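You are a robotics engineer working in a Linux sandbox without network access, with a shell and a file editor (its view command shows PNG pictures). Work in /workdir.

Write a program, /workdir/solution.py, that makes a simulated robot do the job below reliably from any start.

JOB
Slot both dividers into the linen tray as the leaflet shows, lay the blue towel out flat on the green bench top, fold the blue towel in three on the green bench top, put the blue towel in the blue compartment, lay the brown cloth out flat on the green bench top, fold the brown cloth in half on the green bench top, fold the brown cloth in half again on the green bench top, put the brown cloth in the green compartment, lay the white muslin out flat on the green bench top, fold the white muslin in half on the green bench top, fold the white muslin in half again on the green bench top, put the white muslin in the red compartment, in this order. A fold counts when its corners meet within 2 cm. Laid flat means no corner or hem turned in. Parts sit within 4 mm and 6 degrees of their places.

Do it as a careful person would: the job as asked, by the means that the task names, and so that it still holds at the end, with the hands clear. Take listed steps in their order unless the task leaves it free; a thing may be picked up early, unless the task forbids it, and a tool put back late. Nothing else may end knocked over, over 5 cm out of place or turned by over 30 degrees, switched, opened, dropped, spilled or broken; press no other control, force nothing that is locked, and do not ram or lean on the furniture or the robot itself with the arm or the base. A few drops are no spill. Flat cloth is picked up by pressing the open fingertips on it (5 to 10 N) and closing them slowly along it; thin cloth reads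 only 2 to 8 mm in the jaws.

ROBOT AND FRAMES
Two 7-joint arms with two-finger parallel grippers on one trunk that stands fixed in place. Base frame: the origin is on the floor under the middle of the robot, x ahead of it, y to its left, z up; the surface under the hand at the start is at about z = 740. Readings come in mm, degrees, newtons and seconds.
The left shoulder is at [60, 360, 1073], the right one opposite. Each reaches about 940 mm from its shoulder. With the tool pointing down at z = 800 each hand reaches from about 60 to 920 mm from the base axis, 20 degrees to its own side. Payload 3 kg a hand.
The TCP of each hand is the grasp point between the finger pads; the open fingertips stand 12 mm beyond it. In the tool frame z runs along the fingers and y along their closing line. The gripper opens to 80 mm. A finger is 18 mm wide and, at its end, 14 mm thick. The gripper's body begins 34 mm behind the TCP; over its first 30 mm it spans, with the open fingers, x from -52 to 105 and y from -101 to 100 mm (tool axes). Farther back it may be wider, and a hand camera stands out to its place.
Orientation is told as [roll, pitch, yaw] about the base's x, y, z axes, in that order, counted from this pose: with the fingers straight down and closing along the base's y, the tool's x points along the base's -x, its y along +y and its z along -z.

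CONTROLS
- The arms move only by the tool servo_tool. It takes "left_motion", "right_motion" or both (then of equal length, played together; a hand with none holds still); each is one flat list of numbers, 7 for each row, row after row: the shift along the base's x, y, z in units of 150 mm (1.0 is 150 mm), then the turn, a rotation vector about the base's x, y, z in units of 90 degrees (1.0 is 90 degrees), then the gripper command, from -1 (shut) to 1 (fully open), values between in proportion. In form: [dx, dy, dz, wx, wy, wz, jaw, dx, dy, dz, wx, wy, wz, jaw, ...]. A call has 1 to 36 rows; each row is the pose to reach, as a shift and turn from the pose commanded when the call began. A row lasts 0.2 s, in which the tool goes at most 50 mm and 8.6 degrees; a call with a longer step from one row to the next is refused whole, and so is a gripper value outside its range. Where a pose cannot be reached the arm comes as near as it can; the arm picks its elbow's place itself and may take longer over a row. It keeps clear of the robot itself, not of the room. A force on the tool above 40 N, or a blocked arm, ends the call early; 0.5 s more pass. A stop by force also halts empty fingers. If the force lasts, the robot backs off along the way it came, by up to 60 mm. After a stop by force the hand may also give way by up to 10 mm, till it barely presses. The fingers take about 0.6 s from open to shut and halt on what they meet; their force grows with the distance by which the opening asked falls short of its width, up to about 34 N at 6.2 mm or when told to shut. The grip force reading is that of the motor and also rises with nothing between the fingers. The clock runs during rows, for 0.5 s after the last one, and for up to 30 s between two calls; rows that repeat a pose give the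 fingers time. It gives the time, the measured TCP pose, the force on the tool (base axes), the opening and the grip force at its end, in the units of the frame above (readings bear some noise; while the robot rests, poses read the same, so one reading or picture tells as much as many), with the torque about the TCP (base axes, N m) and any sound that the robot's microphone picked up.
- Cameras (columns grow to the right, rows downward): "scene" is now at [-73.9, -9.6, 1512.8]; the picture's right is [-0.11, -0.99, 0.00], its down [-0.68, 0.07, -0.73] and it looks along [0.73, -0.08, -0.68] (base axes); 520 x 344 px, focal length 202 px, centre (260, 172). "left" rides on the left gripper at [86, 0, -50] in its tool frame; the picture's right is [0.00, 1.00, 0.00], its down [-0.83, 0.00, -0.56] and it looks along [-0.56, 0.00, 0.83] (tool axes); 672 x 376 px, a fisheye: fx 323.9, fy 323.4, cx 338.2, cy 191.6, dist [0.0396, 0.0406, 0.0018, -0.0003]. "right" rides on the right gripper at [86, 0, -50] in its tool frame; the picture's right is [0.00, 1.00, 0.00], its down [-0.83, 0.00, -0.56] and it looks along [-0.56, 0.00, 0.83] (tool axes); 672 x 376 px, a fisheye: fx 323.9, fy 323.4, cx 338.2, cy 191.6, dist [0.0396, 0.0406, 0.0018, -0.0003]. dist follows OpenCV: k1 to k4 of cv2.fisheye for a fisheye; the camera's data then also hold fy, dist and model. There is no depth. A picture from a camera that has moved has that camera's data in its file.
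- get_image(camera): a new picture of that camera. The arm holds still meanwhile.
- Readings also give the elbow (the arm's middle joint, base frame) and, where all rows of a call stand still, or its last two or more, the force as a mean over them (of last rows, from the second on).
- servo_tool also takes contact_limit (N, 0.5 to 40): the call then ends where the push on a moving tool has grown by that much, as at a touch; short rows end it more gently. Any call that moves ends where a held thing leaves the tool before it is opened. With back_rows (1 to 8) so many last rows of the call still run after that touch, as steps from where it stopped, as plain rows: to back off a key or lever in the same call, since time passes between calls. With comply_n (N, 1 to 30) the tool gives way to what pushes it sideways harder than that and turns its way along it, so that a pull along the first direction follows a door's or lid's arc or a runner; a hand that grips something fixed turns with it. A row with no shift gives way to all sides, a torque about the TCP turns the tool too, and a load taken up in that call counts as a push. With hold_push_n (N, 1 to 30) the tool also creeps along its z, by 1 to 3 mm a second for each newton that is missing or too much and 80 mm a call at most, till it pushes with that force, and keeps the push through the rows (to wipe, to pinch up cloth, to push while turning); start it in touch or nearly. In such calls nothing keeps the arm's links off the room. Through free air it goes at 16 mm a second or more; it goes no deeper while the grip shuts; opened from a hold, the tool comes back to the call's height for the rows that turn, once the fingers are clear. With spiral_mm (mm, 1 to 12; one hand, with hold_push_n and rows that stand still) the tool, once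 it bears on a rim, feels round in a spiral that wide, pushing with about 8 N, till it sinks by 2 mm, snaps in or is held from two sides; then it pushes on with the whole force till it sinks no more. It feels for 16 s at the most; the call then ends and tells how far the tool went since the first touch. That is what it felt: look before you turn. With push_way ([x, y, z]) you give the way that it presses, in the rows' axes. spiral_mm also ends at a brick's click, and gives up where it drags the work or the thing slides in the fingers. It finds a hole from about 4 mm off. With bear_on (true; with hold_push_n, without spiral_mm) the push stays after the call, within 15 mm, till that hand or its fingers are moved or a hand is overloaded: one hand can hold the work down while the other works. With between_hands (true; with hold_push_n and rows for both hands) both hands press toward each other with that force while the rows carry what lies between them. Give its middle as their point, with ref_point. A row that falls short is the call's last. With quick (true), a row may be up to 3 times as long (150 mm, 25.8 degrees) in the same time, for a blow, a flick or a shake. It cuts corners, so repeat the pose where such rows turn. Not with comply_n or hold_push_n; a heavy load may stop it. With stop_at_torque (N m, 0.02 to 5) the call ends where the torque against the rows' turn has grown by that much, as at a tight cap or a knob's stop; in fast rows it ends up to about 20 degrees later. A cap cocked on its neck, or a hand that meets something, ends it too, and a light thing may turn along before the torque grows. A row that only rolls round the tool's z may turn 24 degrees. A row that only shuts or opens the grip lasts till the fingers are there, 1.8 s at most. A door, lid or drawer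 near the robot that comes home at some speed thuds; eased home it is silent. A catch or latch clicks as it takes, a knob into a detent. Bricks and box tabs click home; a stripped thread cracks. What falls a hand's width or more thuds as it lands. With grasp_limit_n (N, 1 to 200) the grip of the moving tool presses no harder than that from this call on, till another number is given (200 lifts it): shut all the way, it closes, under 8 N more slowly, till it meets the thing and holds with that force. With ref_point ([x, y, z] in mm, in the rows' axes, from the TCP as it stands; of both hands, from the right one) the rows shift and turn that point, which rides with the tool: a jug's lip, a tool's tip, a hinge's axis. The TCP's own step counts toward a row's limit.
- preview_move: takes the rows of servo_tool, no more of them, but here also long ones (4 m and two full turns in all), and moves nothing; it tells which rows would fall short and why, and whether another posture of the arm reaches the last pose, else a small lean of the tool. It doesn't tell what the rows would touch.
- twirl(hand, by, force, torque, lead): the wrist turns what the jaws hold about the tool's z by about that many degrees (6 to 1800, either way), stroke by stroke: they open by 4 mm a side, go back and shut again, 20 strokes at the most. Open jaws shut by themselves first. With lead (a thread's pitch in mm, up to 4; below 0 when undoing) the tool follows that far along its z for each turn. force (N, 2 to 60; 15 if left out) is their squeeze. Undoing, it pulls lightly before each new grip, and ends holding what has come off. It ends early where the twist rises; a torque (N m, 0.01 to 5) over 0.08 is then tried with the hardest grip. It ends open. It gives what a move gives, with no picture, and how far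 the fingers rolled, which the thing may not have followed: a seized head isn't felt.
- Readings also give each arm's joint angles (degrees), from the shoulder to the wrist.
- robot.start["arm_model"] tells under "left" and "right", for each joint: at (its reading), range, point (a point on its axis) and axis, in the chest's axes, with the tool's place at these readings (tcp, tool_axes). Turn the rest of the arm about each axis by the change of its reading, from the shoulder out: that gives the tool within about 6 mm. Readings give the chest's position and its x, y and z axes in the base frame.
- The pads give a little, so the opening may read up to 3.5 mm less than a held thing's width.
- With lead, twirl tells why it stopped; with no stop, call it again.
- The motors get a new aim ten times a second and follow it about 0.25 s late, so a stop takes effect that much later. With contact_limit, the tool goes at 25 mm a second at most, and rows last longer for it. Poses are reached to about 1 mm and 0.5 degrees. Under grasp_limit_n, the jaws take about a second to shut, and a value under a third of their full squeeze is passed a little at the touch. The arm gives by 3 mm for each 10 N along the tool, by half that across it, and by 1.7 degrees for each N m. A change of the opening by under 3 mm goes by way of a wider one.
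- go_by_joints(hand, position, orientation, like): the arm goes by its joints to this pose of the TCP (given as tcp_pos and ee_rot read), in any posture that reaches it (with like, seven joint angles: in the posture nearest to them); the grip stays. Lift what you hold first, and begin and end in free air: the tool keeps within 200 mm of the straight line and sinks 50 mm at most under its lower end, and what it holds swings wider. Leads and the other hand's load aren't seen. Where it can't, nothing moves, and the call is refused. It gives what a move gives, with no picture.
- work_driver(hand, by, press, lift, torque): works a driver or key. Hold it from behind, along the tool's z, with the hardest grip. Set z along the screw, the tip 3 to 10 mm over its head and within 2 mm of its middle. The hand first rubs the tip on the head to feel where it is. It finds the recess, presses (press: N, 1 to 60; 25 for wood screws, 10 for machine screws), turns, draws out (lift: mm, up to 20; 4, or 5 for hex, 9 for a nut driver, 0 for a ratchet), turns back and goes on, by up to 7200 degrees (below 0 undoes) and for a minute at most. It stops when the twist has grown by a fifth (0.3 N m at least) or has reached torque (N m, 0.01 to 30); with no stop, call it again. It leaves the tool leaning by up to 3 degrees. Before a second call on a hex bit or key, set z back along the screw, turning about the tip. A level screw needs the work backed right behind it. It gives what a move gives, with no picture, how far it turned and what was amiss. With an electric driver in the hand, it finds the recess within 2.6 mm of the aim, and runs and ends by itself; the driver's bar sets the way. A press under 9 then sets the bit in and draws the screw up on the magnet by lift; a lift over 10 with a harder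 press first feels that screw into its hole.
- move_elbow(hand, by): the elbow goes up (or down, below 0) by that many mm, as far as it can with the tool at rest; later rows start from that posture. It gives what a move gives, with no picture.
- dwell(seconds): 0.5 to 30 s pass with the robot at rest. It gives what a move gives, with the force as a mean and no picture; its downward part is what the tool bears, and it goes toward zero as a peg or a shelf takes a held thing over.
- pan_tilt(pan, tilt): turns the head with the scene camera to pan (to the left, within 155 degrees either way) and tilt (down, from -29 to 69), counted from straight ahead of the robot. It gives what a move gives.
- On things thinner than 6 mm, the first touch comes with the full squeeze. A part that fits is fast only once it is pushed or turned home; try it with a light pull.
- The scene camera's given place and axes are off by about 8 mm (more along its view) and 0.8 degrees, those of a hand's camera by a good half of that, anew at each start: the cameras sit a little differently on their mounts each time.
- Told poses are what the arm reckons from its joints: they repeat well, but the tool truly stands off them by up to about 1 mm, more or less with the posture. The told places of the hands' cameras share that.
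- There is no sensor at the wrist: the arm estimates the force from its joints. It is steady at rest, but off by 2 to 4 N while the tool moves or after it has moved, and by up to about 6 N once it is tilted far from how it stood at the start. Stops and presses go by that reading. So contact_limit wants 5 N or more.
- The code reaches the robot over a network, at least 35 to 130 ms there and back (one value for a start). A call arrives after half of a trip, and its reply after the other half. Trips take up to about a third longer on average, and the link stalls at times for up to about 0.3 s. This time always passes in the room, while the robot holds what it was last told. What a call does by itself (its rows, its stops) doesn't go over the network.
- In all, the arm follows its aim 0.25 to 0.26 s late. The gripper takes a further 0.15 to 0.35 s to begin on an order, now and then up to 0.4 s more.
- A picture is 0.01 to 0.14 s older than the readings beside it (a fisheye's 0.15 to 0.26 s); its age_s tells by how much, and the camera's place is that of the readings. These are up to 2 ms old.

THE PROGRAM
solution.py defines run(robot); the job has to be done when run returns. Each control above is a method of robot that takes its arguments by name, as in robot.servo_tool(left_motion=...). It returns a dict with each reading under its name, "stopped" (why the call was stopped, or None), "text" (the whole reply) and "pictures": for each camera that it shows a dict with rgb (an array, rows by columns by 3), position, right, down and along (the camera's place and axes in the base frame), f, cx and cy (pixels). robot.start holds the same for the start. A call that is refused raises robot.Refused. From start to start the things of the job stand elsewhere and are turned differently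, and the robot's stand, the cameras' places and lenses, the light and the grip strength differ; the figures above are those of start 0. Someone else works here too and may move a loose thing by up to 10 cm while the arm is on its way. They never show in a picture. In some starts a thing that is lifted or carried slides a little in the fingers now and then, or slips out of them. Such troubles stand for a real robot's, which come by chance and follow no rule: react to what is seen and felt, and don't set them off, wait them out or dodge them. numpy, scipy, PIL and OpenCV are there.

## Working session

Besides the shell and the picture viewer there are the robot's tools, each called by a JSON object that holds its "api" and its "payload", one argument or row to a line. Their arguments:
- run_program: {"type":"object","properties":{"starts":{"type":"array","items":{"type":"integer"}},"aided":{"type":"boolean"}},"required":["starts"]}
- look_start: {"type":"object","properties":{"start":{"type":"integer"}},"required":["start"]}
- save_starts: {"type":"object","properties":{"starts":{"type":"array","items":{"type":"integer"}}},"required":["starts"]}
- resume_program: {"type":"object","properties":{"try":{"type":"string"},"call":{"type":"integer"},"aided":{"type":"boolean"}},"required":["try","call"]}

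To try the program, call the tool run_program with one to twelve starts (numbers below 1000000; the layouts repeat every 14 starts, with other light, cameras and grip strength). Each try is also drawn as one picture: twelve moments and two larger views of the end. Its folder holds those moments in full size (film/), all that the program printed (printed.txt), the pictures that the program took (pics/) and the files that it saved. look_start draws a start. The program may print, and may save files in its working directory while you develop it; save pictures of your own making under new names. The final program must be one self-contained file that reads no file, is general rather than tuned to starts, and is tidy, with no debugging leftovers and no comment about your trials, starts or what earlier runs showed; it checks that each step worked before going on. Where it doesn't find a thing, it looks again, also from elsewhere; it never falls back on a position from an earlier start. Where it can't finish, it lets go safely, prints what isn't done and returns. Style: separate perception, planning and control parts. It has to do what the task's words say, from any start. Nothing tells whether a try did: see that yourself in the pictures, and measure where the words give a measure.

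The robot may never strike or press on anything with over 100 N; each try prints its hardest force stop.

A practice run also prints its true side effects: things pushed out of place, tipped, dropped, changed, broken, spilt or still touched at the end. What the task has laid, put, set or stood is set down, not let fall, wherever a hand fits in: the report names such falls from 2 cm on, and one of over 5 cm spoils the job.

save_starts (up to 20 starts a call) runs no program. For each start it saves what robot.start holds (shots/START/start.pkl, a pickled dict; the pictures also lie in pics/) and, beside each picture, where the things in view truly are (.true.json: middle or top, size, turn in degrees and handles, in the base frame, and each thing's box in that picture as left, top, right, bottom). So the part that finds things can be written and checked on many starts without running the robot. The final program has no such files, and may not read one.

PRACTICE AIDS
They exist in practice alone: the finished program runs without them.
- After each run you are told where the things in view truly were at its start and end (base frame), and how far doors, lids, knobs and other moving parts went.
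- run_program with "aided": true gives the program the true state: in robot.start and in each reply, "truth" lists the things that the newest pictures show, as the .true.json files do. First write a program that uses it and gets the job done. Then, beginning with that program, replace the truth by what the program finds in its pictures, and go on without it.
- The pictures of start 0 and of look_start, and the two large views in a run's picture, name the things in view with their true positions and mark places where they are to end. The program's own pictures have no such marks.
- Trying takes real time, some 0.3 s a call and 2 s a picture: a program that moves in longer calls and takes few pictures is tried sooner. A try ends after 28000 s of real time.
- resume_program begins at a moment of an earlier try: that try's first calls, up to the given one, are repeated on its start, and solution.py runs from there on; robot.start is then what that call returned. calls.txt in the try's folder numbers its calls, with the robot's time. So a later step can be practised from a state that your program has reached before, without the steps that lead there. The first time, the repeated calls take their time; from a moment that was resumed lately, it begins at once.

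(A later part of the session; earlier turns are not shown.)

```bash
cd /workdir/dev; cat p0_head.py p1_geom.py p2a_view.py p2b_tray.py
```

```text
"""Fit the dividers into the linen tray, then spread, fold and stow three cloths.

Lengths are in mm, angles in degrees, forces in N; places are in the robot's base frame.
The file has four parts: geometry, perception, planning and control. The job follows them.
"""
import itertools
from dataclasses import dataclass, replace
from functools import partial

import cv2
import numpy as np
from scipy import ndimage
from scipy.optimize import least_squares
from scipy.spatial.transform import Rotation

# The robot
HANDS = ("left", "right")
SIDE = {"left": 1.0, "right": -1.0}
SHOULDER = {"left": np.array([60.0, 360.0, 1073.0]), "right": np.array([60.0, -360.0, 1073.0])}
WRIST_REACH, WRIST_BEHIND_TCP, WRIST_ASIDE = 715.0, 207.0, 88.0
WRIST_TURN = (-203.0, 113.0)
FINGERTIP, FULLY_OPEN = 12.0, 80.0
GRIPPER_UNDERSIDE = [(x, y, -34.0) for x, half in ((-52, 60), (0, 101), (105, 60)) for y in (-half, half)]
HAND_BALLS = np.array([(0, -70, -62, 36), (0, 70, -62, 36), (0, 0, -70, 52), (75, -35, -60, 36),
                       (75, 35, -60, 36), (0, 0, -140, 58), (0, 0, -215, 62)], float)
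CAMERA_IN_TOOL, CAMERA_SQUINT = np.array([86.0, 0.0, -50.0]), 34.0

# The bench, the tray and its dividers
BENCH_Z, BENCH_WIDTH, BENCH_RIM = 740.0, 1176.0, 12.0
BACK_LIMIT = 960.0
TRAY_HALF, TRAY_INNER_HALF = 186.0, 178.0
TRAY_FLOOR_Z, TRAY_RIM_Z = BENCH_Z + 6.0, BENCH_Z + 40.0
PATCH_NEAR, PATCH_FAR = 12.0, 171.0
COMPARTMENT_MIDDLE = 91.5
DIVIDER_THICKNESS, DIVIDER_HEIGHT = 10.0, 42.0


@dataclass(frozen=True)
class Divider:
    """A divider, its place in the tray's frame, and where along it the fingers may hold it."""
    name: str
    length: float
    place: tuple
    turn: float
    holds: tuple


DIVIDERS = (Divider("long divider", 354.0, (0.0, 0.0), 0.0, (28.0, -28.0)),
            Divider("short divider", 171.0, (0.0, COMPARTMENT_MIDDLE), 90.0, (0, 25, -25, 45, -45)))


@dataclass(frozen=True)
class Cloth:
    """A cloth and its place in the tray's frame.

    Each fold takes its front over a share of its depth, and some mm on for what the crease takes up.
    """
    name: str
    colour: str
    size: tuple
    folds: tuple
    patch: str
    place: tuple


IN_THREE, IN_QUARTERS = ((2 / 3, 1.0), (1.0, -10.0)), ((1.0, 7.0), (1.0, 0.0))
CLOTHS = (Cloth("blue towel", "blue", (415.0, 297.0), IN_THREE, "blue patch", (0.0, -COMPARTMENT_MIDDLE)),
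          Cloth("brown cloth", "brown", (277.0, 277.0), IN_QUARTERS, "green patch",
                (COMPARTMENT_MIDDLE, COMPARTMENT_MIDDLE)),
          Cloth("white muslin", "white", (277.0, 277.0), IN_QUARTERS, "red patch",
                (-COMPARTMENT_MIDDLE, COMPARTMENT_MIDDLE)))
CLOTH_COLOURS = tuple(cloth.colour for cloth in CLOTHS)


# ----------------------------------------------------------------------------------------------
# Geometry
# ----------------------------------------------------------------------------------------------

UP = np.array([0.0, 0.0, 1.0])
FINGERS_DOWN = np.diag([-1.0, 1.0, -1.0])


def unit(v):
    v = np.asarray(v, float)
    return v / max(np.linalg.norm(v), 1e-9)


def heading(degrees):
    return np.array([np.cos(np.radians(degrees)), np.sin(np.radians(degrees))])


def bearing(v):
    return float(np.degrees(np.arctan2(v[1], v[0])))


def left_of(v):
    return np.array([-v[1], v[0]])


def wrap(angle, period=360.0):
    return (angle + period / 2) % period - period / 2


def dist(a, b):
    return float(np.linalg.norm(np.asarray(a, float) - np.asarray(b, float)))


def logistic(odds):
    return float(1 / (1 + np.exp(-odds)))


def at_height(xy, z):
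    xy = np.asarray(xy, float)
    return np.concatenate([xy[..., :2], np.full(xy.shape[:-1] + (1,), z)], axis=-1)


def rotation(vector_degrees):
    return Rotation.from_rotvec(np.asarray(vector_degrees, float), degrees=True).as_matrix()


def fit_line(points):
    """The middle of the points, and their direction from the first toward the last."""
    middle = points.mean(axis=0)
    direction = np.linalg.svd(points - middle, full_matrices=False)[2][0]
    return middle, direction if direction @ (points[-1] - points[0]) >= 0 else -direction


@dataclass
class Frame:
    """A place and a turn in the plane of the bench."""
    origin: np.ndarray
    yaw: float

    def world(self, local):
        local, x = np.asarray(local, float), heading(self.yaw)
        return self.origin + local[..., :1] * x + local[..., 1:2] * left_of(x)

    def local(self, world):
        x = heading(self.yaw)
        return (np.asarray(world, float)[..., :2] - self.origin) @ np.array([x, left_of(x)]).T


# ----------------------------------------------------------------------------------------------
# Perception
# ----------------------------------------------------------------------------------------------

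# Colours as log(red/green), log(blue/green), counted from the green of the bench top.
TINT = {"bench": (0.0, 0.0), "wood": (0.40, -0.34), "red patch": (0.92, -0.05),
        "green patch": (-0.26, -0.28), "blue patch": (-0.21, 0.45),
        "blue": (-0.17, 0.41), "brown": (0.43, -0.33), "white": (0.17, 0.04)}


class Camera:
    """What has been learnt of a camera: the errors of its told pose, and its colour cast.

    `mount` holds a shift and a turn in the camera's axes, then the arm's tilt about x and y.
    """
    MOUNT_SPREAD = (4.0, 4.0, 4.0, 0.45, 0.45, 0.45, 0.3, 0.3)

    def __init__(self):
        self.mount = np.zeros(8)
        self.bench_chroma = np.zeros(2)

    def learn_cast(self, view):
        self.bench_chroma = np.zeros(2)
        rgb, shown = view.sample(Grid(550, 1000, -450, 450, 4.0).points(BENCH_Z))
        tints, commonest = view.tint(rgb[shown]), np.array([-0.19, -0.10])
        for radius in (0.2, 0.12, 0.08, 0.06):
            near = np.linalg.norm(tints - commonest, axis=1) < radius
            if near.sum() > 50:
                commonest = np.median(tints[near], axis=0)
        self.bench_chroma = commonest


class View:
    """One picture, and the mapping between it and the room."""

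    def __init__(self, picture, camera, opening=None):
        self.picture, self.camera = picture, camera
        self.told_axes = Rotation.from_matrix(
            np.array([picture[k] for k in ("right", "down", "along")], float).T).as_matrix()
        self.rgb = np.asarray(picture["rgb"], np.float32)
        self.free = self._outside_fingers(opening)

    @property
    def position(self):
        return self.picture["position"] + self.told_axes @ self.camera.mount[:3]

    def _pixels(self, in_camera):
        p = self.picture
        radius = np.maximum(np.hypot(in_camera[..., 0], in_camera[..., 1]), 1e-9)
        angle = np.minimum(np.arctan2(radius, in_camera[..., 2]), 1.5)
        if p.get("model") == "fisheye":
            bent = angle * np.polyval(list(p["dist"])[::-1] + [1.0], angle ** 2)
        else:
            bent = np.tan(angle)
        focal = np.array([p["f"], p.get("fy", p["f"])])
        return in_camera[..., :2] * (bent / radius)[..., None] * focal + [p["cx"], p["cy"]]

    def project(self, points):
        mount = self.camera.mount
        axes = rotation([*mount[6:], 0.0]) @ self.told_axes @ rotation(mount[3:6])
        return self._pixels((points - self.position) @ axes) - 0.5

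    def slid_to(self, points, z):
        """Where the lines of sight through these points cross a height."""
        rays = points - self.position
        return self.position + rays * (z - self.position[2]) / rays[..., 2:]

    def _outside_fingers(self, opening):
        free = np.ones(self.rgb.shape[:2], np.uint8)
        if opening is not None:
            camera_axes = np.array([[0, 1, 0], [-0.83, 0, -0.56], [-0.56, 0, 0.83]]).T
            for side in (-1, 1):
                box = [(x, side * (opening / 2 + y), z) for x in (-16, 16)
                       for y, z in ((-8, 16), (22, 16), (42, -36), (-8, -36))]
                outline = self._pixels((np.array(box) - CAMERA_IN_TOOL) @ camera_axes)
                cv2.fillConvexPoly(free, cv2.convexHull(outline.astype(np.int32)), 0)
        free[[0, -1], :] = free[:, [0, -1]] = 0
        return free

    def sample(self, points):
        """Colours at a 2-D array of points in the room, and which of them the picture shows."""
        x, y = np.moveaxis(self.project(points).astype(np.float32), -1, 0)
        return (cv2.remap(self.rgb, x, y, cv2.INTER_LINEAR),
                cv2.remap(self.free, x, y, cv2.INTER_NEAREST) > 0)

    def tint(self, rgb):
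        """Colour ratios, which are much the same in light and in shade."""
        log = np.log(rgb + 4.0)
        return log[..., ::2] - log[..., 1:2] - self.camera.bench_chroma

    def mismatch(self, rgb, name):
        """How far colours are from a named one. Overexposure makes it paler."""
        fullness = np.where(rgb.max(axis=-1, keepdims=True) > 248, 0.7, 1.0)
        return np.linalg.norm(self.tint(rgb) - fullness * TINT[name], axis=-1)

    def coloured(self, points, name, tolerance):
        rgb, shown = self.sample(points)
        return shown & (self.mismatch(cv2.blur(rgb, (3, 3)), name) < tolerance)


class Grid:
    """A level raster: rows run along x, columns along y."""

    def __init__(self, x0, x1, y0, y1, step):
        self.first, self.step = np.array([x0, y0], float), step
        self.xy = np.stack(np.meshgrid(np.arange(x0, x1, step), np.arange(y0, y1, step),
                                       indexing="ij"), axis=-1).astype(float)

    @classmethod
    def around(cls, xy, half, step):
        return cls(xy[0] - half, xy[0] + half, xy[1] - half, xy[1] + half, step)

    def points(self, z):
        return at_height(self.xy, z)

    def at(self, raster, xy):
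        cell = np.moveaxis((np.asarray(xy) - self.first) / self.step, -1, 0)
        return ndimage.map_coordinates(raster.astype(np.float32), cell, order=1)


def blobs(mask, least=1):
    """The connected parts of a mask, largest first."""
    count, labels, stats, _ = cv2.connectedComponentsWithStats(mask.astype(np.uint8))
    order = 1 + np.argsort(-stats[1:count, cv2.CC_STAT_AREA])
    return [labels == i for i in order if stats[i, cv2.CC_STAT_AREA] >= least]


def opened(mask, size):
    disc = cv2.getStructuringElement(cv2.MORPH_ELLIPSE, (size, size))
    return cv2.morphologyEx(mask.astype(np.uint8), cv2.MORPH_OPEN, disc) > 0


def find_edges(view, points, outward, inside, outside, search):
    """Look along `outward` from each point for the step between two colours.

    Gives which points have such a step, and the pixels of those steps.
    """
    pixel = np.median(np.linalg.norm(points - view.position, axis=1)) / view.picture["f"]
    offsets = np.arange(-search - 3 * pixel, search + 3 * pixel, pixel / 4)
    lines = points[:, None] + offsets[:, None] * outward[:, None]
    rgb, shown = view.sample(lines)
    change = np.subtract(TINT[outside], TINT[inside])
    share = (view.tint(rgb) - TINT[inside]) @ change / (change @ change)
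    slope = ndimage.gaussian_filter1d(np.clip(share, -0.2, 1.2), 4, axis=1, order=1)
    rows = np.arange(len(points))
    peak = 10 + np.argmax(slope[:, 10:-10], axis=1)
    before, after = rgb[rows, peak - 10], rgb[rows, peak + 10]
    found = (shown[rows, peak - 10] & shown[rows, peak + 10]
             & (view.mismatch(before, inside) < 0.22) & (view.mismatch(after, outside) < 0.35))
    across = rgb[rows[:, None], peak[:, None] + np.arange(-10, 11)] - before[:, None]
    step = after - before
    mixed = np.einsum("nkc,nc->nk", across, step) / (np.sum(step ** 2, axis=1)[:, None] + 1e-6)
    where = offsets[peak] + (0.5 - mixed).sum(axis=1) * pixel / 4
    found &= np.abs(where - offsets[peak]) < 1.5 * pixel
    return found, view.project(points + where[:, None] * outward)[found]


def along_edges(edges, spacing):
    """Points on (start, end) edges with their normals, which point to the edge's right."""
    points, normals = [], []
    for start, end in np.asarray(edges, float):
        count = max(int(dist(start, end) / spacing), 2)
        points += list(start + np.linspace(0.06, 0.94, count)[:, None] * (end - start))
        normals += [-left_of(unit(end - start))] * count
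    return np.array(points), np.array(normals)


def box_edges(x0, x1, y0, y1):
    corners = [(x0, y0), (x1, y0), (x1, y1), (x0, y1)]
    return list(zip(corners, corners[1:] + corners[:1]))


class EdgeMatch:
    """Points of a model's edges, paired with the edges that one view shows."""

    def __init__(self, view, frame, z, local, normals, inside, outside, search):
        self.view, self.z, self.local, self.pixels, self.normals = view, z, local[:0], None, None
        if len(local) == 0:
            return
        points = at_height(frame.world(local), z)
        outward = at_height(frame.world(normals) - frame.origin, 0.0)
        found, self.pixels = find_edges(view, points, outward, inside, outside, search)
        tangent = view.project(points + np.cross(UP, outward)) - view.project(points)
        tangent = tangent[found] / np.linalg.norm(tangent[found], axis=1, keepdims=True)
        self.local, self.normals = local[found], tangent[:, ::-1] * [1, -1]

    def errors(self, frame):
        if len(self.local) == 0:
            return np.zeros(0)
        pixels = self.view.project(at_height(frame.world(self.local), self.z))
        return np.sum((pixels - self.pixels) * self.normals, axis=1)


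def robust_fit(errors, start, scale):
    return least_squares(errors, start, loss="cauchy", f_scale=scale, max_nfev=25).x


# The tray's frame: x runs from the red compartment to the green one, the blue one lies at -y.
PATCHES = {"red patch": (-PATCH_FAR, -PATCH_NEAR, PATCH_NEAR, PATCH_FAR),
           "green patch": (PATCH_NEAR, PATCH_FAR, PATCH_NEAR, PATCH_FAR),
           "blue patch": (-PATCH_FAR, PATCH_FAR, -PATCH_FAR, -PATCH_NEAR)}


def spot_tray(view):
    """The tray's rough frame from two neighbouring floor patches, or None."""
    grid = Grid(400, 1200, -1000, 700, 4.0)
    points = grid.points(TRAY_FLOOR_Z)
    middles = {}
    for name, (x0, x1, y0, y1) in PATCHES.items():
        least = 0.4 * (x1 - x0) * (y1 - y0) / grid.step ** 2
        parts = blobs(opened(view.coloured(points, name, 0.2), 3), least)
        middles[name] = [grid.xy[part].mean(axis=0) for part in parts]
    for other, direction in (("green patch", 0.0), ("blue patch", -63.4)):
        apart = COMPARTMENT_MIDDLE * (2.0 if other == "green patch" else np.sqrt(5.0))
        for red, middle in itertools.product(middles["red patch"], middles[other]):
            if abs(dist(red, middle) - apart) < 30:
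                turned = Frame(red, bearing(middle - red) - direction)
                return Frame(turned.world([COMPARTMENT_MIDDLE, -COMPARTMENT_MIDDLE]), turned.yaw)
    return None


def match_tray(view, tray, search):
    eye = tray.local(view.position)
    wall_share = (TRAY_RIM_Z - TRAY_FLOOR_Z) / (view.position[2] - TRAY_FLOOR_Z)
    matches = []
    for name, box in PATCHES.items():
        local, normals = along_edges(box_edges(*box), 9.0)
        beyond = local + 2.0 * normals
        clear = np.abs(beyond + wall_share * (eye - beyond)).max(axis=1) < TRAY_INNER_HALF
        matches.append(EdgeMatch(view, tray, TRAY_FLOOR_Z, local[clear], normals[clear],
                                 name, "wood", search))
    return matches


def floor_in_sight(view, grid, tray):
    """For each floor patch and for the bench round the tray, where no wall hides it from a view."""
    points = grid.points(TRAY_FLOOR_Z)
    ends = tray.local(np.array([view.slid_to(points, z) for z in (BENCH_Z, TRAY_FLOOR_Z + DIVIDER_HEIGHT)]))
    floors = {name: np.all((ends > (x0, y0)) & (ends < (x1, y1)), axis=(0, -1))
              for name, (x0, x1, y0, y1) in PATCHES.items()}
    floors["bench"] = np.all(np.abs(ends) > TRAY_HALF + 4, axis=0).any(axis=-1)
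    shown = view.sample(points)[1]
    return {name: floor & shown for name, floor in floors.items()}


def on_green_top(bench, xy):
    ahead, left = np.moveaxis(bench.local(xy), -1, 0)
    return (ahead > 4) & (left < -4) & (left > 4 - BENCH_WIDTH)


def spot_bench(view):
    """The frame at the near left corner of the green top, x pointing away; or None."""
    grid = Grid(350, 950, -500, 900, 3.0)
    parts = blobs(opened(view.coloured(grid.points(BENCH_Z), "bench", 0.085), 3), 4000)
    if not parts:
        return None
    green = grid.xy[parts[0]]

    def corner(yaw):
        turned = Frame(np.zeros(2), yaw)
        local = turned.local(green)
        near, left = np.percentile(local[:, 0], 0.2), np.percentile(local[:, 1], 99.9)
        return np.sum(local[:, 0] < near + 15), Frame(turned.world([near, left]), yaw)

    return max(map(corner, np.arange(-20, 20.1, 0.5)), key=lambda c: c[0])[1]


def match_bench(view, bench, search):
    local, normals = along_edges([((0, 0), (0, -1100)), ((550, 0), (0, 0))], 12.0)
    near = np.linalg.norm(bench.world(local) - view.position[:2], axis=1) < 550
    return [EdgeMatch(view, bench, BENCH_Z, local[near], normals[near], "bench", "wood", search)]


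def calibrate(views, cameras, tray, bench):
    """Fit the cameras' mounts, the tray and the bench to the edges in many views.

    The mounts are written into `cameras`. Also gives the median error in pixels.
    """
    mount_spread = np.tile(Camera.MOUNT_SPREAD, len(cameras))

    def unpack(p):
        for camera, mount in zip(cameras, np.split(p[6:], len(cameras))):
            camera.mount = mount
        return Frame(p[0:2], p[2]), Frame(p[3:5], p[5])

    def errors(p):
        tray, bench = unpack(p)
        return np.concatenate([m.errors(tray) for m in on_tray]
                              + [m.errors(bench) for m in on_bench] + [0.3 * p[6:] / mount_spread])

    p = np.concatenate([tray.origin, [tray.yaw], bench.origin, [bench.yaw]]
                       + [camera.mount for camera in cameras])
    for search in (20.0, 8.0, 3.0):
        tray, bench = unpack(p)
        on_tray = [m for view in views for m in match_tray(view, tray, search)]
        on_bench = [m for view in views for m in match_bench(view, bench, search)]
        p = robust_fit(errors, p, search / 8)
    return (*unpack(p), float(np.median(np.abs(errors(p)))))


def fit_frame(frame, match, least):
    """Refine a frame by the edges that `match(frame, search)` finds; None if too few agree."""
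    for search in (14.0, 14.0, 6.0, 2.5):
        matches, start = match(frame, search), np.append(frame.origin, frame.yaw)

        def errors(p):
            return np.concatenate([m.errors(Frame(p[:2], p[2])) for m in matches]
                                  + [0.2 * (p - start)])

        p = robust_fit(errors, start, search / 6)
        frame = Frame(p[:2], p[2])
    return frame if np.sum(np.abs(errors(p)) < 1.2) >= least else None


def find_tray(view):
    rough = spot_tray(view)
    return rough and fit_frame(rough, lambda frame, search: match_tray(view, frame, search), 60)


def spot_divider(views, divider, tray, bench):
    """The rough frame of a divider that stands on the bench, x along it; or None."""
    grid = Grid(500, 1100, -900, 600, 3.0)
    points = grid.points(BENCH_Z + DIVIDER_HEIGHT / 2)
    wood = on_green_top(bench, grid.xy)
    seen = np.zeros_like(wood)
    for view in views:
        shown = view.sample(points)[1]
        for z in (BENCH_Z, TRAY_RIM_Z):
            shown &= np.abs(tray.local(view.slid_to(points, z))).max(axis=-1) > TRAY_HALF + 4
        wood &= view.coloured(points, "wood", 0.25) | ~shown
        seen |= shown
    wood &= seen
    half, best = divider.length / 2, (0.6, None)
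    offsets = Grid.around((0, 0), 3 * (half // 3 + 14) + 1.5, 3.0).xy + 1.5
    for yaw in np.arange(-90, 90, 2.0):
        along, across = np.abs(np.moveaxis(Frame(np.zeros(2), yaw).local(offsets), -1, 0))
        core = (along < half) & (across < 3.5)
        flanks = (along < half) & (np.abs(across - 27) < 4)
        ends = (np.abs(along - half - 26) < 10) & (across < 5)
        kernel = core / core.sum() - flanks / flanks.sum() - ends / ends.sum()
        score = cv2.filter2D(wood.astype(np.float32), -1, kernel, borderType=cv2.BORDER_CONSTANT)
        if score.max() > best[0]:
            best = score.max(), Frame(grid.xy[score > score.max() - 0.005].mean(axis=0), yaw)
    return best[1]


def match_divider(view, divider, frame, search):
    """Match the outline of a standing divider: of each face the lower edge if it is in sight."""
    half, thin = divider.length / 2, DIVIDER_THICKNESS / 2
    eye, matches = frame.local(view.position), []
    for edge in box_edges(-half, half, -thin, thin):
        is_end = dist(*edge) <= DIVIDER_THICKNESS
        local, normals = along_edges([edge], 1.0 if is_end else 6.0)
        keep = np.abs(local[:, 1]) < 3 if is_end else np.abs(local[:, 0]) > 16
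        z = BENCH_Z if (eye - local[0]) @ normals[0] > 0 else BENCH_Z + DIVIDER_HEIGHT
        matches.append(EdgeMatch(view, frame, z, local[keep], normals[keep], "wood", "bench", search))
    return matches


def find_divider(view, divider, tray, bench):
    """The exact frame of a standing divider, from a view from above it; or None."""
    rough = spot_divider([view], divider, tray, bench)
    frame = rough and fit_frame(rough, lambda f, search: match_divider(view, divider, f, search),
                                divider.length / 8)
    if frame and any(len(end.local) >= 3 for end in match_divider(view, divider, frame, 2.5)[1::2]):
        return frame
    return None


def sits_in_slots(view, divider, tray):
    """Whether the divider's top stands where it should, seen from the red compartment's side.

    Both of its halves must hide the floor patch behind them, and no more of it than they should.
    """
    frame = Frame(tray.world(divider.place), tray.yaw + divider.turn)
    along = np.outer((-1, 1), np.linspace(0.15, 0.33, 12) * divider.length)

    def patch_seen(across):
        local = np.stack([along, np.full_like(along, across)], axis=-1)
        rgb, shown = view.sample(at_height(frame.world(local), TRAY_FLOOR_Z + DIVIDER_HEIGHT))
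        return np.mean(shown & (view.mismatch(rgb, "green patch" if divider.turn else "blue patch") < 0.25), axis=1)

    return patch_seen(0.0).max() < 0.3 and patch_seen(-DIVIDER_THICKNESS - 1).min() > 0.5
```

```bash
cd /workdir/dev; cat p2c_cloth.py p2d_panel.py p3a_pose.py
```

```text
@dataclass(eq=False)
class Tip:
    """A place where a cloth's outline juts out. It may be a corner, or the end of a fold."""
    xy: np.ndarray
    index: int
    inward: np.ndarray
    edges: dict
    angle: float
    bluntness: float
    runs: tuple
    mottle: float
    parallax: float

    @property
    def chance(self):
        """How likely this is an own corner: those are square or keen, crisp, even and low."""
        return logistic(np.interp(self.angle, (42, 60, 88, 110, 150), (5.0, 3.2, 2.5, 0.7, -1.2))
                        - 0.4 * min(self.bluntness, 6) - 0.8 * np.log(12 * self.mottle + 0.25)
                        - 0.55 * np.log1p(self.parallax))


def colour_share(view, points, colour):
    """How fully each point shows the cloth's colour rather than the bench's or another cloth's."""
    rgb, shown = view.sample(points)
    rgb = cv2.GaussianBlur(rgb, (0, 0), 0.7)
    tints, own = view.tint(rgb), np.array(TINT[colour])
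    share = np.clip(tints @ own / (own @ own), 0.0, 1.0)
    rivals = np.min([np.linalg.norm(tints - TINT[other], axis=-1) * (1.6 if other == "white" else 1.0)
                     for other in CLOTH_COLOURS if other != colour], axis=0)
    mine = np.linalg.norm(tints - share[..., None] * own, axis=-1)
    share[rivals < mine * (1.6 if colour == "white" else 1.0)] = 0.0
    return share, shown, rgb.sum(axis=-1)


class Outline:
    """What a cloth covers of a level surface, as far as all views agree on it."""
    STEP = 2.0

    def __init__(self, grid, mask, shares, brightness):
        self.grid, self.mask, self.shares, self.brightness = grid, mask, shares, brightness
        self.area = mask.sum() * grid.step ** 2
        self.middle = grid.xy[mask].mean(axis=0)
        self.depth = ndimage.distance_transform_edt(mask) * grid.step
        self.rim = self._trace_rim()

    @classmethod
    def find(cls, views, colour, grid, allowed, z=BENCH_Z + 1):
        shares, shown, brightness = zip(*(colour_share(v, grid.points(z), colour) for v in views))
        shares = [np.where(seen, share, 1.0) for share, seen in zip(shares, shown)]
        covered = (np.min(shares, axis=0) > 0.45) & np.any(shown, axis=0) & allowed
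        cores = blobs(opened(covered, 7), 3000 / grid.step ** 2)
        if not cores:
            return None
        mask = ndimage.binary_dilation(cores[0], iterations=8, mask=opened(covered, 2) | cores[0])
        mask = ndimage.binary_fill_holes(mask)
        middle = at_height(grid.xy[mask].mean(axis=0), z)
        nearest = np.argmin([dist(view.position, middle) for view in views])
        return cls(grid, mask, shares, brightness[nearest])

    def _trace_rim(self):
        """Evenly spaced points round the cloth, anticlockwise."""
        fine = cv2.resize(self.mask.astype(np.float32), None, fx=3, fy=3, interpolation=cv2.INTER_LINEAR)
        contours = cv2.findContours((fine > 0.4).astype(np.uint8), cv2.RETR_EXTERNAL,
                                    cv2.CHAIN_APPROX_NONE)[0]
        cells = max(contours, key=len)[:, 0, ::-1].astype(float)
        points = self.grid.first + ndimage.gaussian_filter1d(cells - 1, 2.5, axis=0,
                                                             mode="wrap") * self.grid.step / 3
        closed = np.vstack([points, points[:1]])
        along = np.append(0.0, np.cumsum(np.linalg.norm(np.diff(closed, axis=0), axis=1)))
        steps = np.arange(0.0, along[-1] - self.STEP / 2, self.STEP)
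        return np.stack([np.interp(steps, along, closed[:, k]) for k in (0, 1)], axis=1)

    def stretch(self, index, first, last):
        """The rim's points from `first` to `last` mm on from a point of it."""
        way = 1 if last >= first else -1
        offsets = np.arange(round(first / self.STEP), round(last / self.STEP) + way, way)
        return self.rim[(index + offsets) % len(self.rim)]

    def straight_run(self, index, way, tolerance=2.5):
        """How far the rim runs straight on from a point."""
        length = 16.0
        while length < 420:
            points = self.stretch(index, 6 * way, (length + 6) * way)
            if np.abs((points - points[0]) @ left_of(unit(points[-1] - points[0]))).max() > tolerance:
                break
            length += 6
        return length

    def tips(self):
        ahead, behind = (np.roll(self.rim, k, axis=0) - self.rim for k in (-9, 9))
        turn = 180 - np.degrees(np.arctan2(ahead[:, 0] * behind[:, 1] - ahead[:, 1] * behind[:, 0],
                                           np.sum(ahead * behind, axis=1))) % 360
        peaks = (turn == ndimage.maximum_filter1d(turn, 19, mode="wrap")) & (turn > 28)
        return [self._tip(index) for index in np.flatnonzero(peaks)]

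    def _tip(self, index):
        (a, u), (b, v) = (fit_line(self.stretch(index, 6 * way, 30 * way)) for way in (1, -1))
        inward = unit(left_of(u) - left_of(v)) if u @ v < 0 else unit(u + v)
        xy = self.rim[index]
        bluntness = (abs((xy - a) @ left_of(u)) + abs((xy - b) @ left_of(v))) / 2
        near = np.linalg.norm(self.grid.xy - xy, axis=-1) < 45
        inside = self.brightness[near & (self.depth > 4.5)]
        mottle = inside.std() / inside.mean() if len(inside) > 5 else 1.0
        disputed = near & (np.ptp(self.shares, axis=0) > 0.5)
        return Tip(xy, index, inward, {1: u, -1: v}, float(np.degrees(np.arccos(np.clip(u @ v, -1, 1)))), bluntness,
                   (self.straight_run(index, 1), self.straight_run(index, -1)), mottle,
                   disputed.sum() * self.grid.step ** 2 / 90)

    def foothold(self, way):
        """A spot well inside the cloth: near its edge toward `way`, or its middle if that is zero."""
        spots = self.grid.xy[self.depth >= min(30.0 if any(way) else 55.0, self.depth.max() - 2)] - self.middle
        merit = spots @ way - 0.8 * np.abs(spots @ left_of(way)) - 0.1 * np.linalg.norm(spots, axis=1)
        return self.middle + spots[np.argmax(merit)]

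    def box(self):
        """The smallest rectangle round the cloth: its frame, x along the longer side, and its size."""
        middle, size, turn = cv2.minAreaRect(self.rim.astype(np.float32))
        turn += 90.0 if size[1] > size[0] else 0.0
        return Frame(np.array(middle), wrap(turn, 180.0)), np.array(sorted(size, reverse=True))


def sight_limit(colour):
    """How near a cloth can be seen, in the bench's frame: a brown one is lost on the wooden rim."""
    return 2.0 if colour == "brown" else 4.0 - BENCH_RIM


def find_cloth(views, colour, tray, bench):
    """The outline of a cloth that lies on the bench, or None."""
    grid = Grid(500, 1060, -500, 560, 2.0)
    on_bench = bench.local(grid.xy)
    allowed = ((on_bench[..., 0] > sight_limit(colour)) & (on_bench[..., 1] < -2)
               & (np.abs(tray.local(grid.xy)).max(axis=-1) > TRAY_HALF + 4)
               & ((grid.xy[..., 0] < BACK_LIMIT + 10) | (on_bench[..., 1] > -300)))
    return Outline.find(views, colour, grid, allowed)


def cloth_by_floor(view, cloth, tray, bench):
    """A raster round the tray, and where the cloth's colour lies on each of the floors there."""
    grid = Grid.around(tray.origin, TRAY_HALF + 110, 2.0)
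    coloured = opened(view.coloured(grid.points(TRAY_FLOOR_Z), cloth.colour, 0.13 if cloth.colour == "white" else 0.2), 3)
    floors = floor_in_sight(view, grid, tray)
    floors["bench"] &= on_green_top(bench, grid.xy) & (grid.xy[..., 0] < BACK_LIMIT)
    return grid, {name: floor & coloured for name, floor in floors.items()}


def lies_neatly(view, cloth, size, tray, bench):
    """Whether the cloth shows nowhere but in its compartment, and there as a rectangle of this size.

    The blue towel cannot be told from its own floor.
    """
    grid, parts = cloth_by_floor(view, cloth, tray, bench)
    inside = parts.pop(cloth.patch)
    if cloth.colour != "blue":
        parts.pop("blue patch")
    astray = sum(part.sum() for part in parts.values()) * grid.step ** 2
    log("astray", astray, {k: int(v.sum() * 4) for k, v in parts.items()}, inside.sum() * 4 / np.prod(size))  # DEV
    if astray > 500 or inside.sum() * grid.step ** 2 < 0.6 * np.prod(size):
        return False
    sides = np.array(cv2.minAreaRect(grid.xy[blobs(inside)[0]].astype(np.float32))[1])
    log("neat", sides, inside.sum() * grid.step ** 2 / np.prod(sides))  # DEV
    return cloth.colour == "blue" or inside.sum() * grid.step ** 2 > 0.87 * np.prod(sides)


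def heap_spots(view, cloth, tray, bench):
    """Spots where a cloth that lies in or on the tray may be pinched, the most rumpled first."""
    grid, parts = cloth_by_floor(view, cloth, tray, bench)
    if cloth.colour != "blue":
        parts.pop("blue patch")
    depth = ndimage.distance_transform_edt(np.any(list(parts.values()), axis=0)) * grid.step
    shade = np.log(view.sample(grid.points(TRAY_FLOOR_Z))[0].sum(axis=-1) + 12)
    rumple = ndimage.gaussian_filter(ndimage.gaussian_gradient_magnitude(shade, 1.5) * (depth > 8), 5)
    merit = np.where(depth > 16, rumple * np.minimum(depth, 40), 0.0)
    peaks = (merit == ndimage.maximum_filter(merit, 21)) & (merit > 0)
    return grid.xy[peaks][np.argsort(-merit[peaks])]


def sturdy_line(points):
    """A point and the direction of the line that most of the points keep to."""
    fitted = cv2.fitLine(points.astype(np.float32), cv2.DIST_L1, 0, 0.01, 0.001).ravel().astype(float)
    return fitted[2:], fitted[:2]


def crossing(first, second):
    """Where two lines meet, each given by a point and a direction."""
    (a, u), (b, v) = first, second
    return a + u * ((b - a) @ left_of(v)) / (u @ left_of(v))


@dataclass(frozen=True, eq=False)
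class Panel:
    """The four-sided figure that a cloth's outline comes nearest to.

    The corners run anticlockwise from the front hem's left end. `gaps` tells how far the outline
    stays from each of them, `waviness` how far it strays from the sides between them.
    """
    corners: np.ndarray
    gaps: np.ndarray
    waviness: float

    @classmethod
    def fit(cls, outline):
        frame, size = outline.box()
        corners = frame.world(np.array([(-1, 1), (-1, -1), (1, -1), (1, 1)]) * size / 2)
        for _ in range(2):
            sides = list(zip(corners, np.roll(corners, -1, axis=0)))
            off = np.array([np.abs((outline.rim - a) @ left_of(unit(b - a))) for a, b in sides])
            lines, strays = [], []
            for k, (a, b) in enumerate(sides):
                along = (outline.rim - a) @ unit(b - a)
                points = outline.rim[(off.argmin(axis=0) == k) & (along > 16) & (along < dist(a, b) - 16)]
                points = points if len(points) > 10 else np.array([a, b])
                line = sturdy_line(points)
                lines.append(line if abs(line[1] @ unit(b - a)) > 0.9 else (a, unit(b - a)))
                strays.append(np.abs((points - lines[-1][0]) @ left_of(lines[-1][1])).max())
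            corners = np.array([crossing(lines[k - 1], lines[k]) for k in range(4)], float)
        gaps = np.linalg.norm(outline.rim - corners[:, None], axis=2).min(axis=1)
        return cls(corners, gaps, max(strays)).facing(0.0)

    @property
    def middle(self):
        return self.corners.mean(axis=0)

    @property
    def yaw(self):
        """The bearing from the front hem's middle to the back hem's."""
        return bearing(self.corners[2:].mean(axis=0) - self.corners[:2].mean(axis=0))

    @property
    def sides(self):
        return np.linalg.norm(np.roll(self.corners, -1, axis=0) - self.corners, axis=1)

    @property
    def size(self):
        """The depth from the front hem, and the width along it."""
        return np.array([self.sides[1::2].mean(), self.sides[::2].mean()])

    @property
    def frame(self):
        return Frame(self.middle, self.yaw)

    def rolled(self, by):
        return replace(self, corners=np.roll(self.corners, by, axis=0), gaps=np.roll(self.gaps, by))

    def facing(self, yaw):
        """The same panel, with that hem as its front which brings its yaw nearest to this one."""
        return min(map(self.rolled, range(4)), key=lambda panel: abs(wrap(panel.yaw - yaw)))

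    def lengthwise(self, yaw):
        """Like facing, but with a short hem as the front."""
        ends = [panel for panel in map(self.rolled, range(4)) if panel.size[0] >= panel.size[1]]
        return min(ends, key=lambda panel: abs(wrap(panel.yaw - yaw)))

    def lacks(self, size):
        """By how much each side falls short of a whole cloth's."""
        return np.tile(size if self.size[1] > self.size[0] else size[::-1], 2) - self.sides

    def front_doubt(self, size):
        """How many mm of the cloth may be turned in along the front hem."""
        hem = unit(self.corners[1] - self.corners[0])
        skew = min(abs(unit(back - front) @ hem) for front, back in zip(self.corners, self.corners[[3, 2]]))
        return max(self.lacks(size)[1::2].max() + 60 * skew, 1.1 * self.gaps[:2].max())

    def completed(self, depth):
        """This panel, whose front is hidden, with its sides drawn out to that depth."""
        front = [back + depth * unit(front - back) for front, back in zip(self.corners, self.corners[[3, 2]])]
        return replace(self, corners=np.vstack([front, self.corners[2:]]))


def find_back_corner(view, colour, expected, side):
    """A point of a cloth's far edge and one of its side, near the left (1) or right (-1) far corner.

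    They are seen while the cloth's front is held up. None if they are not near the expected corner.
    """
    grid = Grid(expected[0] - 70, expected[0] + 50, expected[1] - 100, expected[1] + 100, 1.5)
    share, shown, _ = colour_share(view, grid.points(BENCH_Z + 1), colour)
    parts = blobs(opened((share > 0.45) & shown, 3), 800)
    if not parts:
        return None
    ahead, outward = np.moveaxis((grid.xy - expected) * [1.0, side], -1, 0)
    ends, widths = np.where(parts[0], ahead, -99).max(axis=0), np.where(parts[0], outward, -199).max(axis=1)
    inset = np.percentile(widths, 80) - outward[0]
    columns = (inset > 22) & (inset < 78)
    end = np.median(ends[columns]) if columns.any() else 99.0
    rows = (ahead[:, 0] > end - 45) & (ahead[:, 0] < end - 12)
    if abs(end) > 44 or abs(np.median(widths[rows])) > 45:
        return None
    return (expected + [end, side * outward[0, columns].mean()],
            expected + [ahead[rows, 0].mean(), side * np.median(widths[rows])])


def find_back_corners(views, colour, expected):
    """The left and the right end of a cloth's far edge, each from its own view; or None."""
    left, right = (find_back_corner(view, colour, corner, side) for view, corner, side in zip(views, expected, (1, -1)))
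    if left is None or right is None:
        return None
    edge = left[0], unit(left[0] - right[0])
    corners = np.array([crossing(edge, (point, left_of(edge[1]))) for _, point in (left, right)])
    return corners if abs(dist(*corners) - dist(*expected)) < 30 else None


# ----------------------------------------------------------------------------------------------
# Planning
# ----------------------------------------------------------------------------------------------

@dataclass(frozen=True, eq=False)
class Pose:
    """A hand's pose and opening.

    At yaw 0 the fingers close along y and the camera is on the robot's side of them. `lean` is
    the level direction in which the fingers point; its length is their angle from the vertical.
    """
    position: np.ndarray
    yaw: float = 0.0
    lean: tuple = (0.0, 0.0)
    opening: float = FULLY_OPEN

    @classmethod
    def from_vector(cls, v):
        return cls(np.array(v[:3]), float(v[3]), np.array(v[4:6]), float(v[6]))

    @classmethod
    def from_axes(cls, position, axes, near_yaw, opening):
        fingers = axes[:, 2]
        lean = unit(fingers[:2]) * np.degrees(np.arccos(np.clip(-fingers[2], -1, 1)))
        upright = rotation([-lean[1], lean[0], 0.0]) @ axes
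        yaw = near_yaw + wrap(bearing(-upright[:, 0]) - near_yaw)
        return cls(np.array(position, float), yaw, lean, opening)

    @property
    def vector(self):
        return np.concatenate([self.position, [self.yaw], self.lean, [self.opening]])

    @property
    def axes(self):
        return rotation([self.lean[1], -self.lean[0], 0]) @ rotation([0, 0, self.yaw]) @ FINGERS_DOWN

    @property
    def xy(self):
        return np.asarray(self.position[:2], float)

    def but(self, **changes):
        return replace(self, **changes)

    def toward(self, other, share):
        return Pose.from_vector(self.vector + share * (other.vector - self.vector))

    def at_z(self, z):
        return self.but(position=at_height(self.position, z))

    def shifted(self, xy=(0.0, 0.0), up=0.0):
        return self.but(position=self.position + np.append(xy, up))


def in_reach(hand, pose, margin=0.0):
    fingers = pose.axes[:, 2]
    to_shoulder = SHOULDER[hand] - pose.position + WRIST_BEHIND_TCP * fingers
    along = to_shoulder @ fingers
    across = np.linalg.norm(to_shoulder - along * fingers)
    return np.hypot(along, across - WRIST_ASIDE) <= WRIST_REACH - margin


def leant_to_reach(hand, pose, direction=None, most=45.0, margin=0.0):
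    """The pose with the least extra lean that brings it within reach, or None."""
    direction = unit(pose.xy - SHOULDER[hand][:2] if direction is None else direction)
    for angle in np.arange(0.0, most + 0.1, 2.5):
        leant = pose.but(lean=pose.lean + angle * direction)
        if in_reach(hand, leant, margin):
            return leant
    return None


def drawn_into_reach(hand, pose):
    """The pose, moved level toward the shoulder as far as need be."""
    step = 5.0 * unit(SHOULDER[hand][:2] - pose.xy)
    moved = (pose.shifted(i * step) for i in range(80))
    return next((p for p in moved if in_reach(hand, p, margin=3.0)), pose)


def yaw_range(hand, xy):
    """The least and the greatest yaw that the wrist allows at a place."""
    return np.sort(bearing(xy - SHOULDER[hand][:2]) + SIDE[hand] * np.array(WRIST_TURN))


def jaw_yaws(hand, xy, yaw):
    """The usable yaws that close the fingers along the same line as `yaw`."""
    low, high = yaw_range(hand, xy)
    return [float(y) for y in wrap(yaw, 180.0) + np.arange(-360, 361, 180) if low <= y <= high]


def jaw_yaw(hand, xy, yaw, liked):
    return min(jaw_yaws(hand, xy, yaw), key=lambda y: abs(y - liked))


def underside(pose):
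    """The corners of the gripper's body on the fingers' side."""
    return pose.position + np.array(GRIPPER_UNDERSIDE) @ pose.axes.T


def clearance(poses):
    """The least distance between the two hands."""
    left, right = (poses[hand].position + HAND_BALLS[:, :3] @ poses[hand].axes.T for hand in HANDS)
    radii = HAND_BALLS[:, 3]
    return (np.linalg.norm(left[:, None] - right, axis=2) - radii[:, None] - radii).min()


def kept_apart(poses, margin=45.0):
    """The two poses, moved away from each other as far as need be."""
    step = 6.0 * unit(poses["left"].xy - poses["right"].xy + [0.0, 1.0])
    for _ in range(40):
        if clearance(poses) >= margin:
            break
        poses = {hand: drawn_into_reach(hand, pose.shifted(SIDE[hand] * step))
                 for hand, pose in poses.items()}
    return poses


def together(steps):
    """A list of poses by hand, as paths by hand."""
    return {hand: [step[hand] for step in steps] for hand in steps[0]}


def route(starts, goals, height):
    """Steps for both hands that keep them apart, and no lower than `height` on the way."""
    def raised(poses):
        return {hand: drawn_into_reach(hand, pose.at_z(max(pose.position[2], height)))
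                for hand, pose in poses.items()}

    first, last = raised(starts), raised(goals)
    way = [{hand: first[hand].toward(last[hand], share).but(opening=goals[hand].opening)
            for hand in HANDS} for share in np.linspace(0, 1, 8)]
    if min(map(clearance, way)) < 45:
        way = [kept_apart(step) for step in way]
    else:
        way = [way[-1]]
    steps = [first] + way + [last, goals]
    return [step for before, step in zip([starts] + steps, steps)
            if any(dist(before[hand].vector, step[hand].vector) > 1 for hand in HANDS)] or [goals]


def camera_pose(place, yaw, tilt):
    """The pose that puts the hand's camera there, looking `tilt` ahead of straight down."""
    pose = Pose(np.zeros(3), yaw, (tilt - CAMERA_SQUINT) * heading(yaw))
    return pose.but(position=np.asarray(place, float) - pose.axes @ CAMERA_IN_TOOL)


def survey_poses(tray, bench):
    """Pairs of poses from which the cameras see the tray and the bench's edges from many sides."""
    left = [((100, -90), 1050, -75, 34), ((100, -270), 1050, 100, 34), ((60, -370), 1100, -50, 34),
            ((120, -170), 910, -90, 20), ((-120, -170), 910, -90, 20)]
    right = [((-55, 245), 1030, -80, 34), ((-15, -165), 1040, 90, 29), ((45, 55), 1060, 150, 34),
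             ((-95, 230), 920, 90, 20), ((-335, 230), 910, 90, 20)]
    return [{"left": camera_pose(at_height(bench.world(l[0]), l[1]), *l[2:]),
             "right": camera_pose(at_height(tray.world(r[0]), r[1]), *r[2:])}
            for l, r in zip(left, right)]


def pose_above(xy, height, divider):
    """The right hand's pose for looking straight down, the picture's width along a divider."""
    return camera_pose(at_height(xy, BENCH_Z + height), 90.0 + divider.turn, 5.0)


def pose_beside(tray):
    """The right hand's pose for looking into the tray from over the red compartment's corner."""
    return camera_pose(at_height(tray.world((-130, 160)), BENCH_Z + 330), tray.yaw - 30, 30.0)


def divider_grasp(divider, frame):
    """The right hand's pose for taking a standing divider, or None.

    Where the divider is far, the hand leans across it; the fingers then tip it to their faces.
    """
    yaw = jaw_yaw("right", frame.origin, frame.yaw, 180.0 - divider.turn)
    across = left_of(heading(yaw))
    across *= np.sign(across @ (frame.origin - SHOULDER["right"][:2]))
    grasps = []
    for offset in divider.holds:
        upright = Pose(at_height(frame.origin + offset * heading(yaw), BENCH_Z + 33), yaw, opening=42.0)
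        grasps.append(leant_to_reach("right", upright, across, most=32.5))
    return min(filter(None, grasps), key=lambda grasp: np.linalg.norm(grasp.lean), default=None)


def divider_seat(divider, frame, grasp, tray):
    """The pose in which the divider, taken from `frame` by `grasp`, stands in its slots."""
    yaw = jaw_yaw("right", tray.world(divider.place), tray.yaw + divider.turn, grasp.yaw)
    xy = tray.world(divider.place) + (grasp.xy - frame.origin) @ heading(grasp.yaw) * heading(yaw)
    return Pose(at_height(xy, grasp.position[2] + TRAY_FLOOR_Z - BENCH_Z), yaw, opening=0.0)


def insertion_path(divider, seat, tray):
    """From over the slots to where both ends of the divider are level between the walls.

    The divider is hardly shorter than the gap. So one end is dipped in first and kept against its
    wall till the other is in: the long divider's heavier end, the short one's at the long divider.
    On the way down it weaves a little, so that an end which meets a rib drops into the slot.
    """
    first = unit(tray.origin - seat.xy) @ heading(seat.yaw) > 0
    ahead = heading(seat.yaw) * (1.0 if first else -1.0)
    rim = TRAY_RIM_Z - TRAY_FLOOR_Z + (4.0 if divider.turn else 1.0)
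    marks = [(-3.0, 0.0, rim + 22, 3.2)]
    marks += [(np.interp(up, (-6, -1, 2), (4.5, 4.0, -3.0)), 2.0 * (-1) ** k, rim + up, 3.2)
              for k, up in enumerate(np.arange(13.0, -14.0, -2.0))]
    marks += [(3.0, 0.0, rim - 16, 0.0)]
    return [seat.shifted(along * ahead + across * left_of(ahead), up).but(lean=-tilt * ahead)
            for along, across, up, tilt in marks]
```

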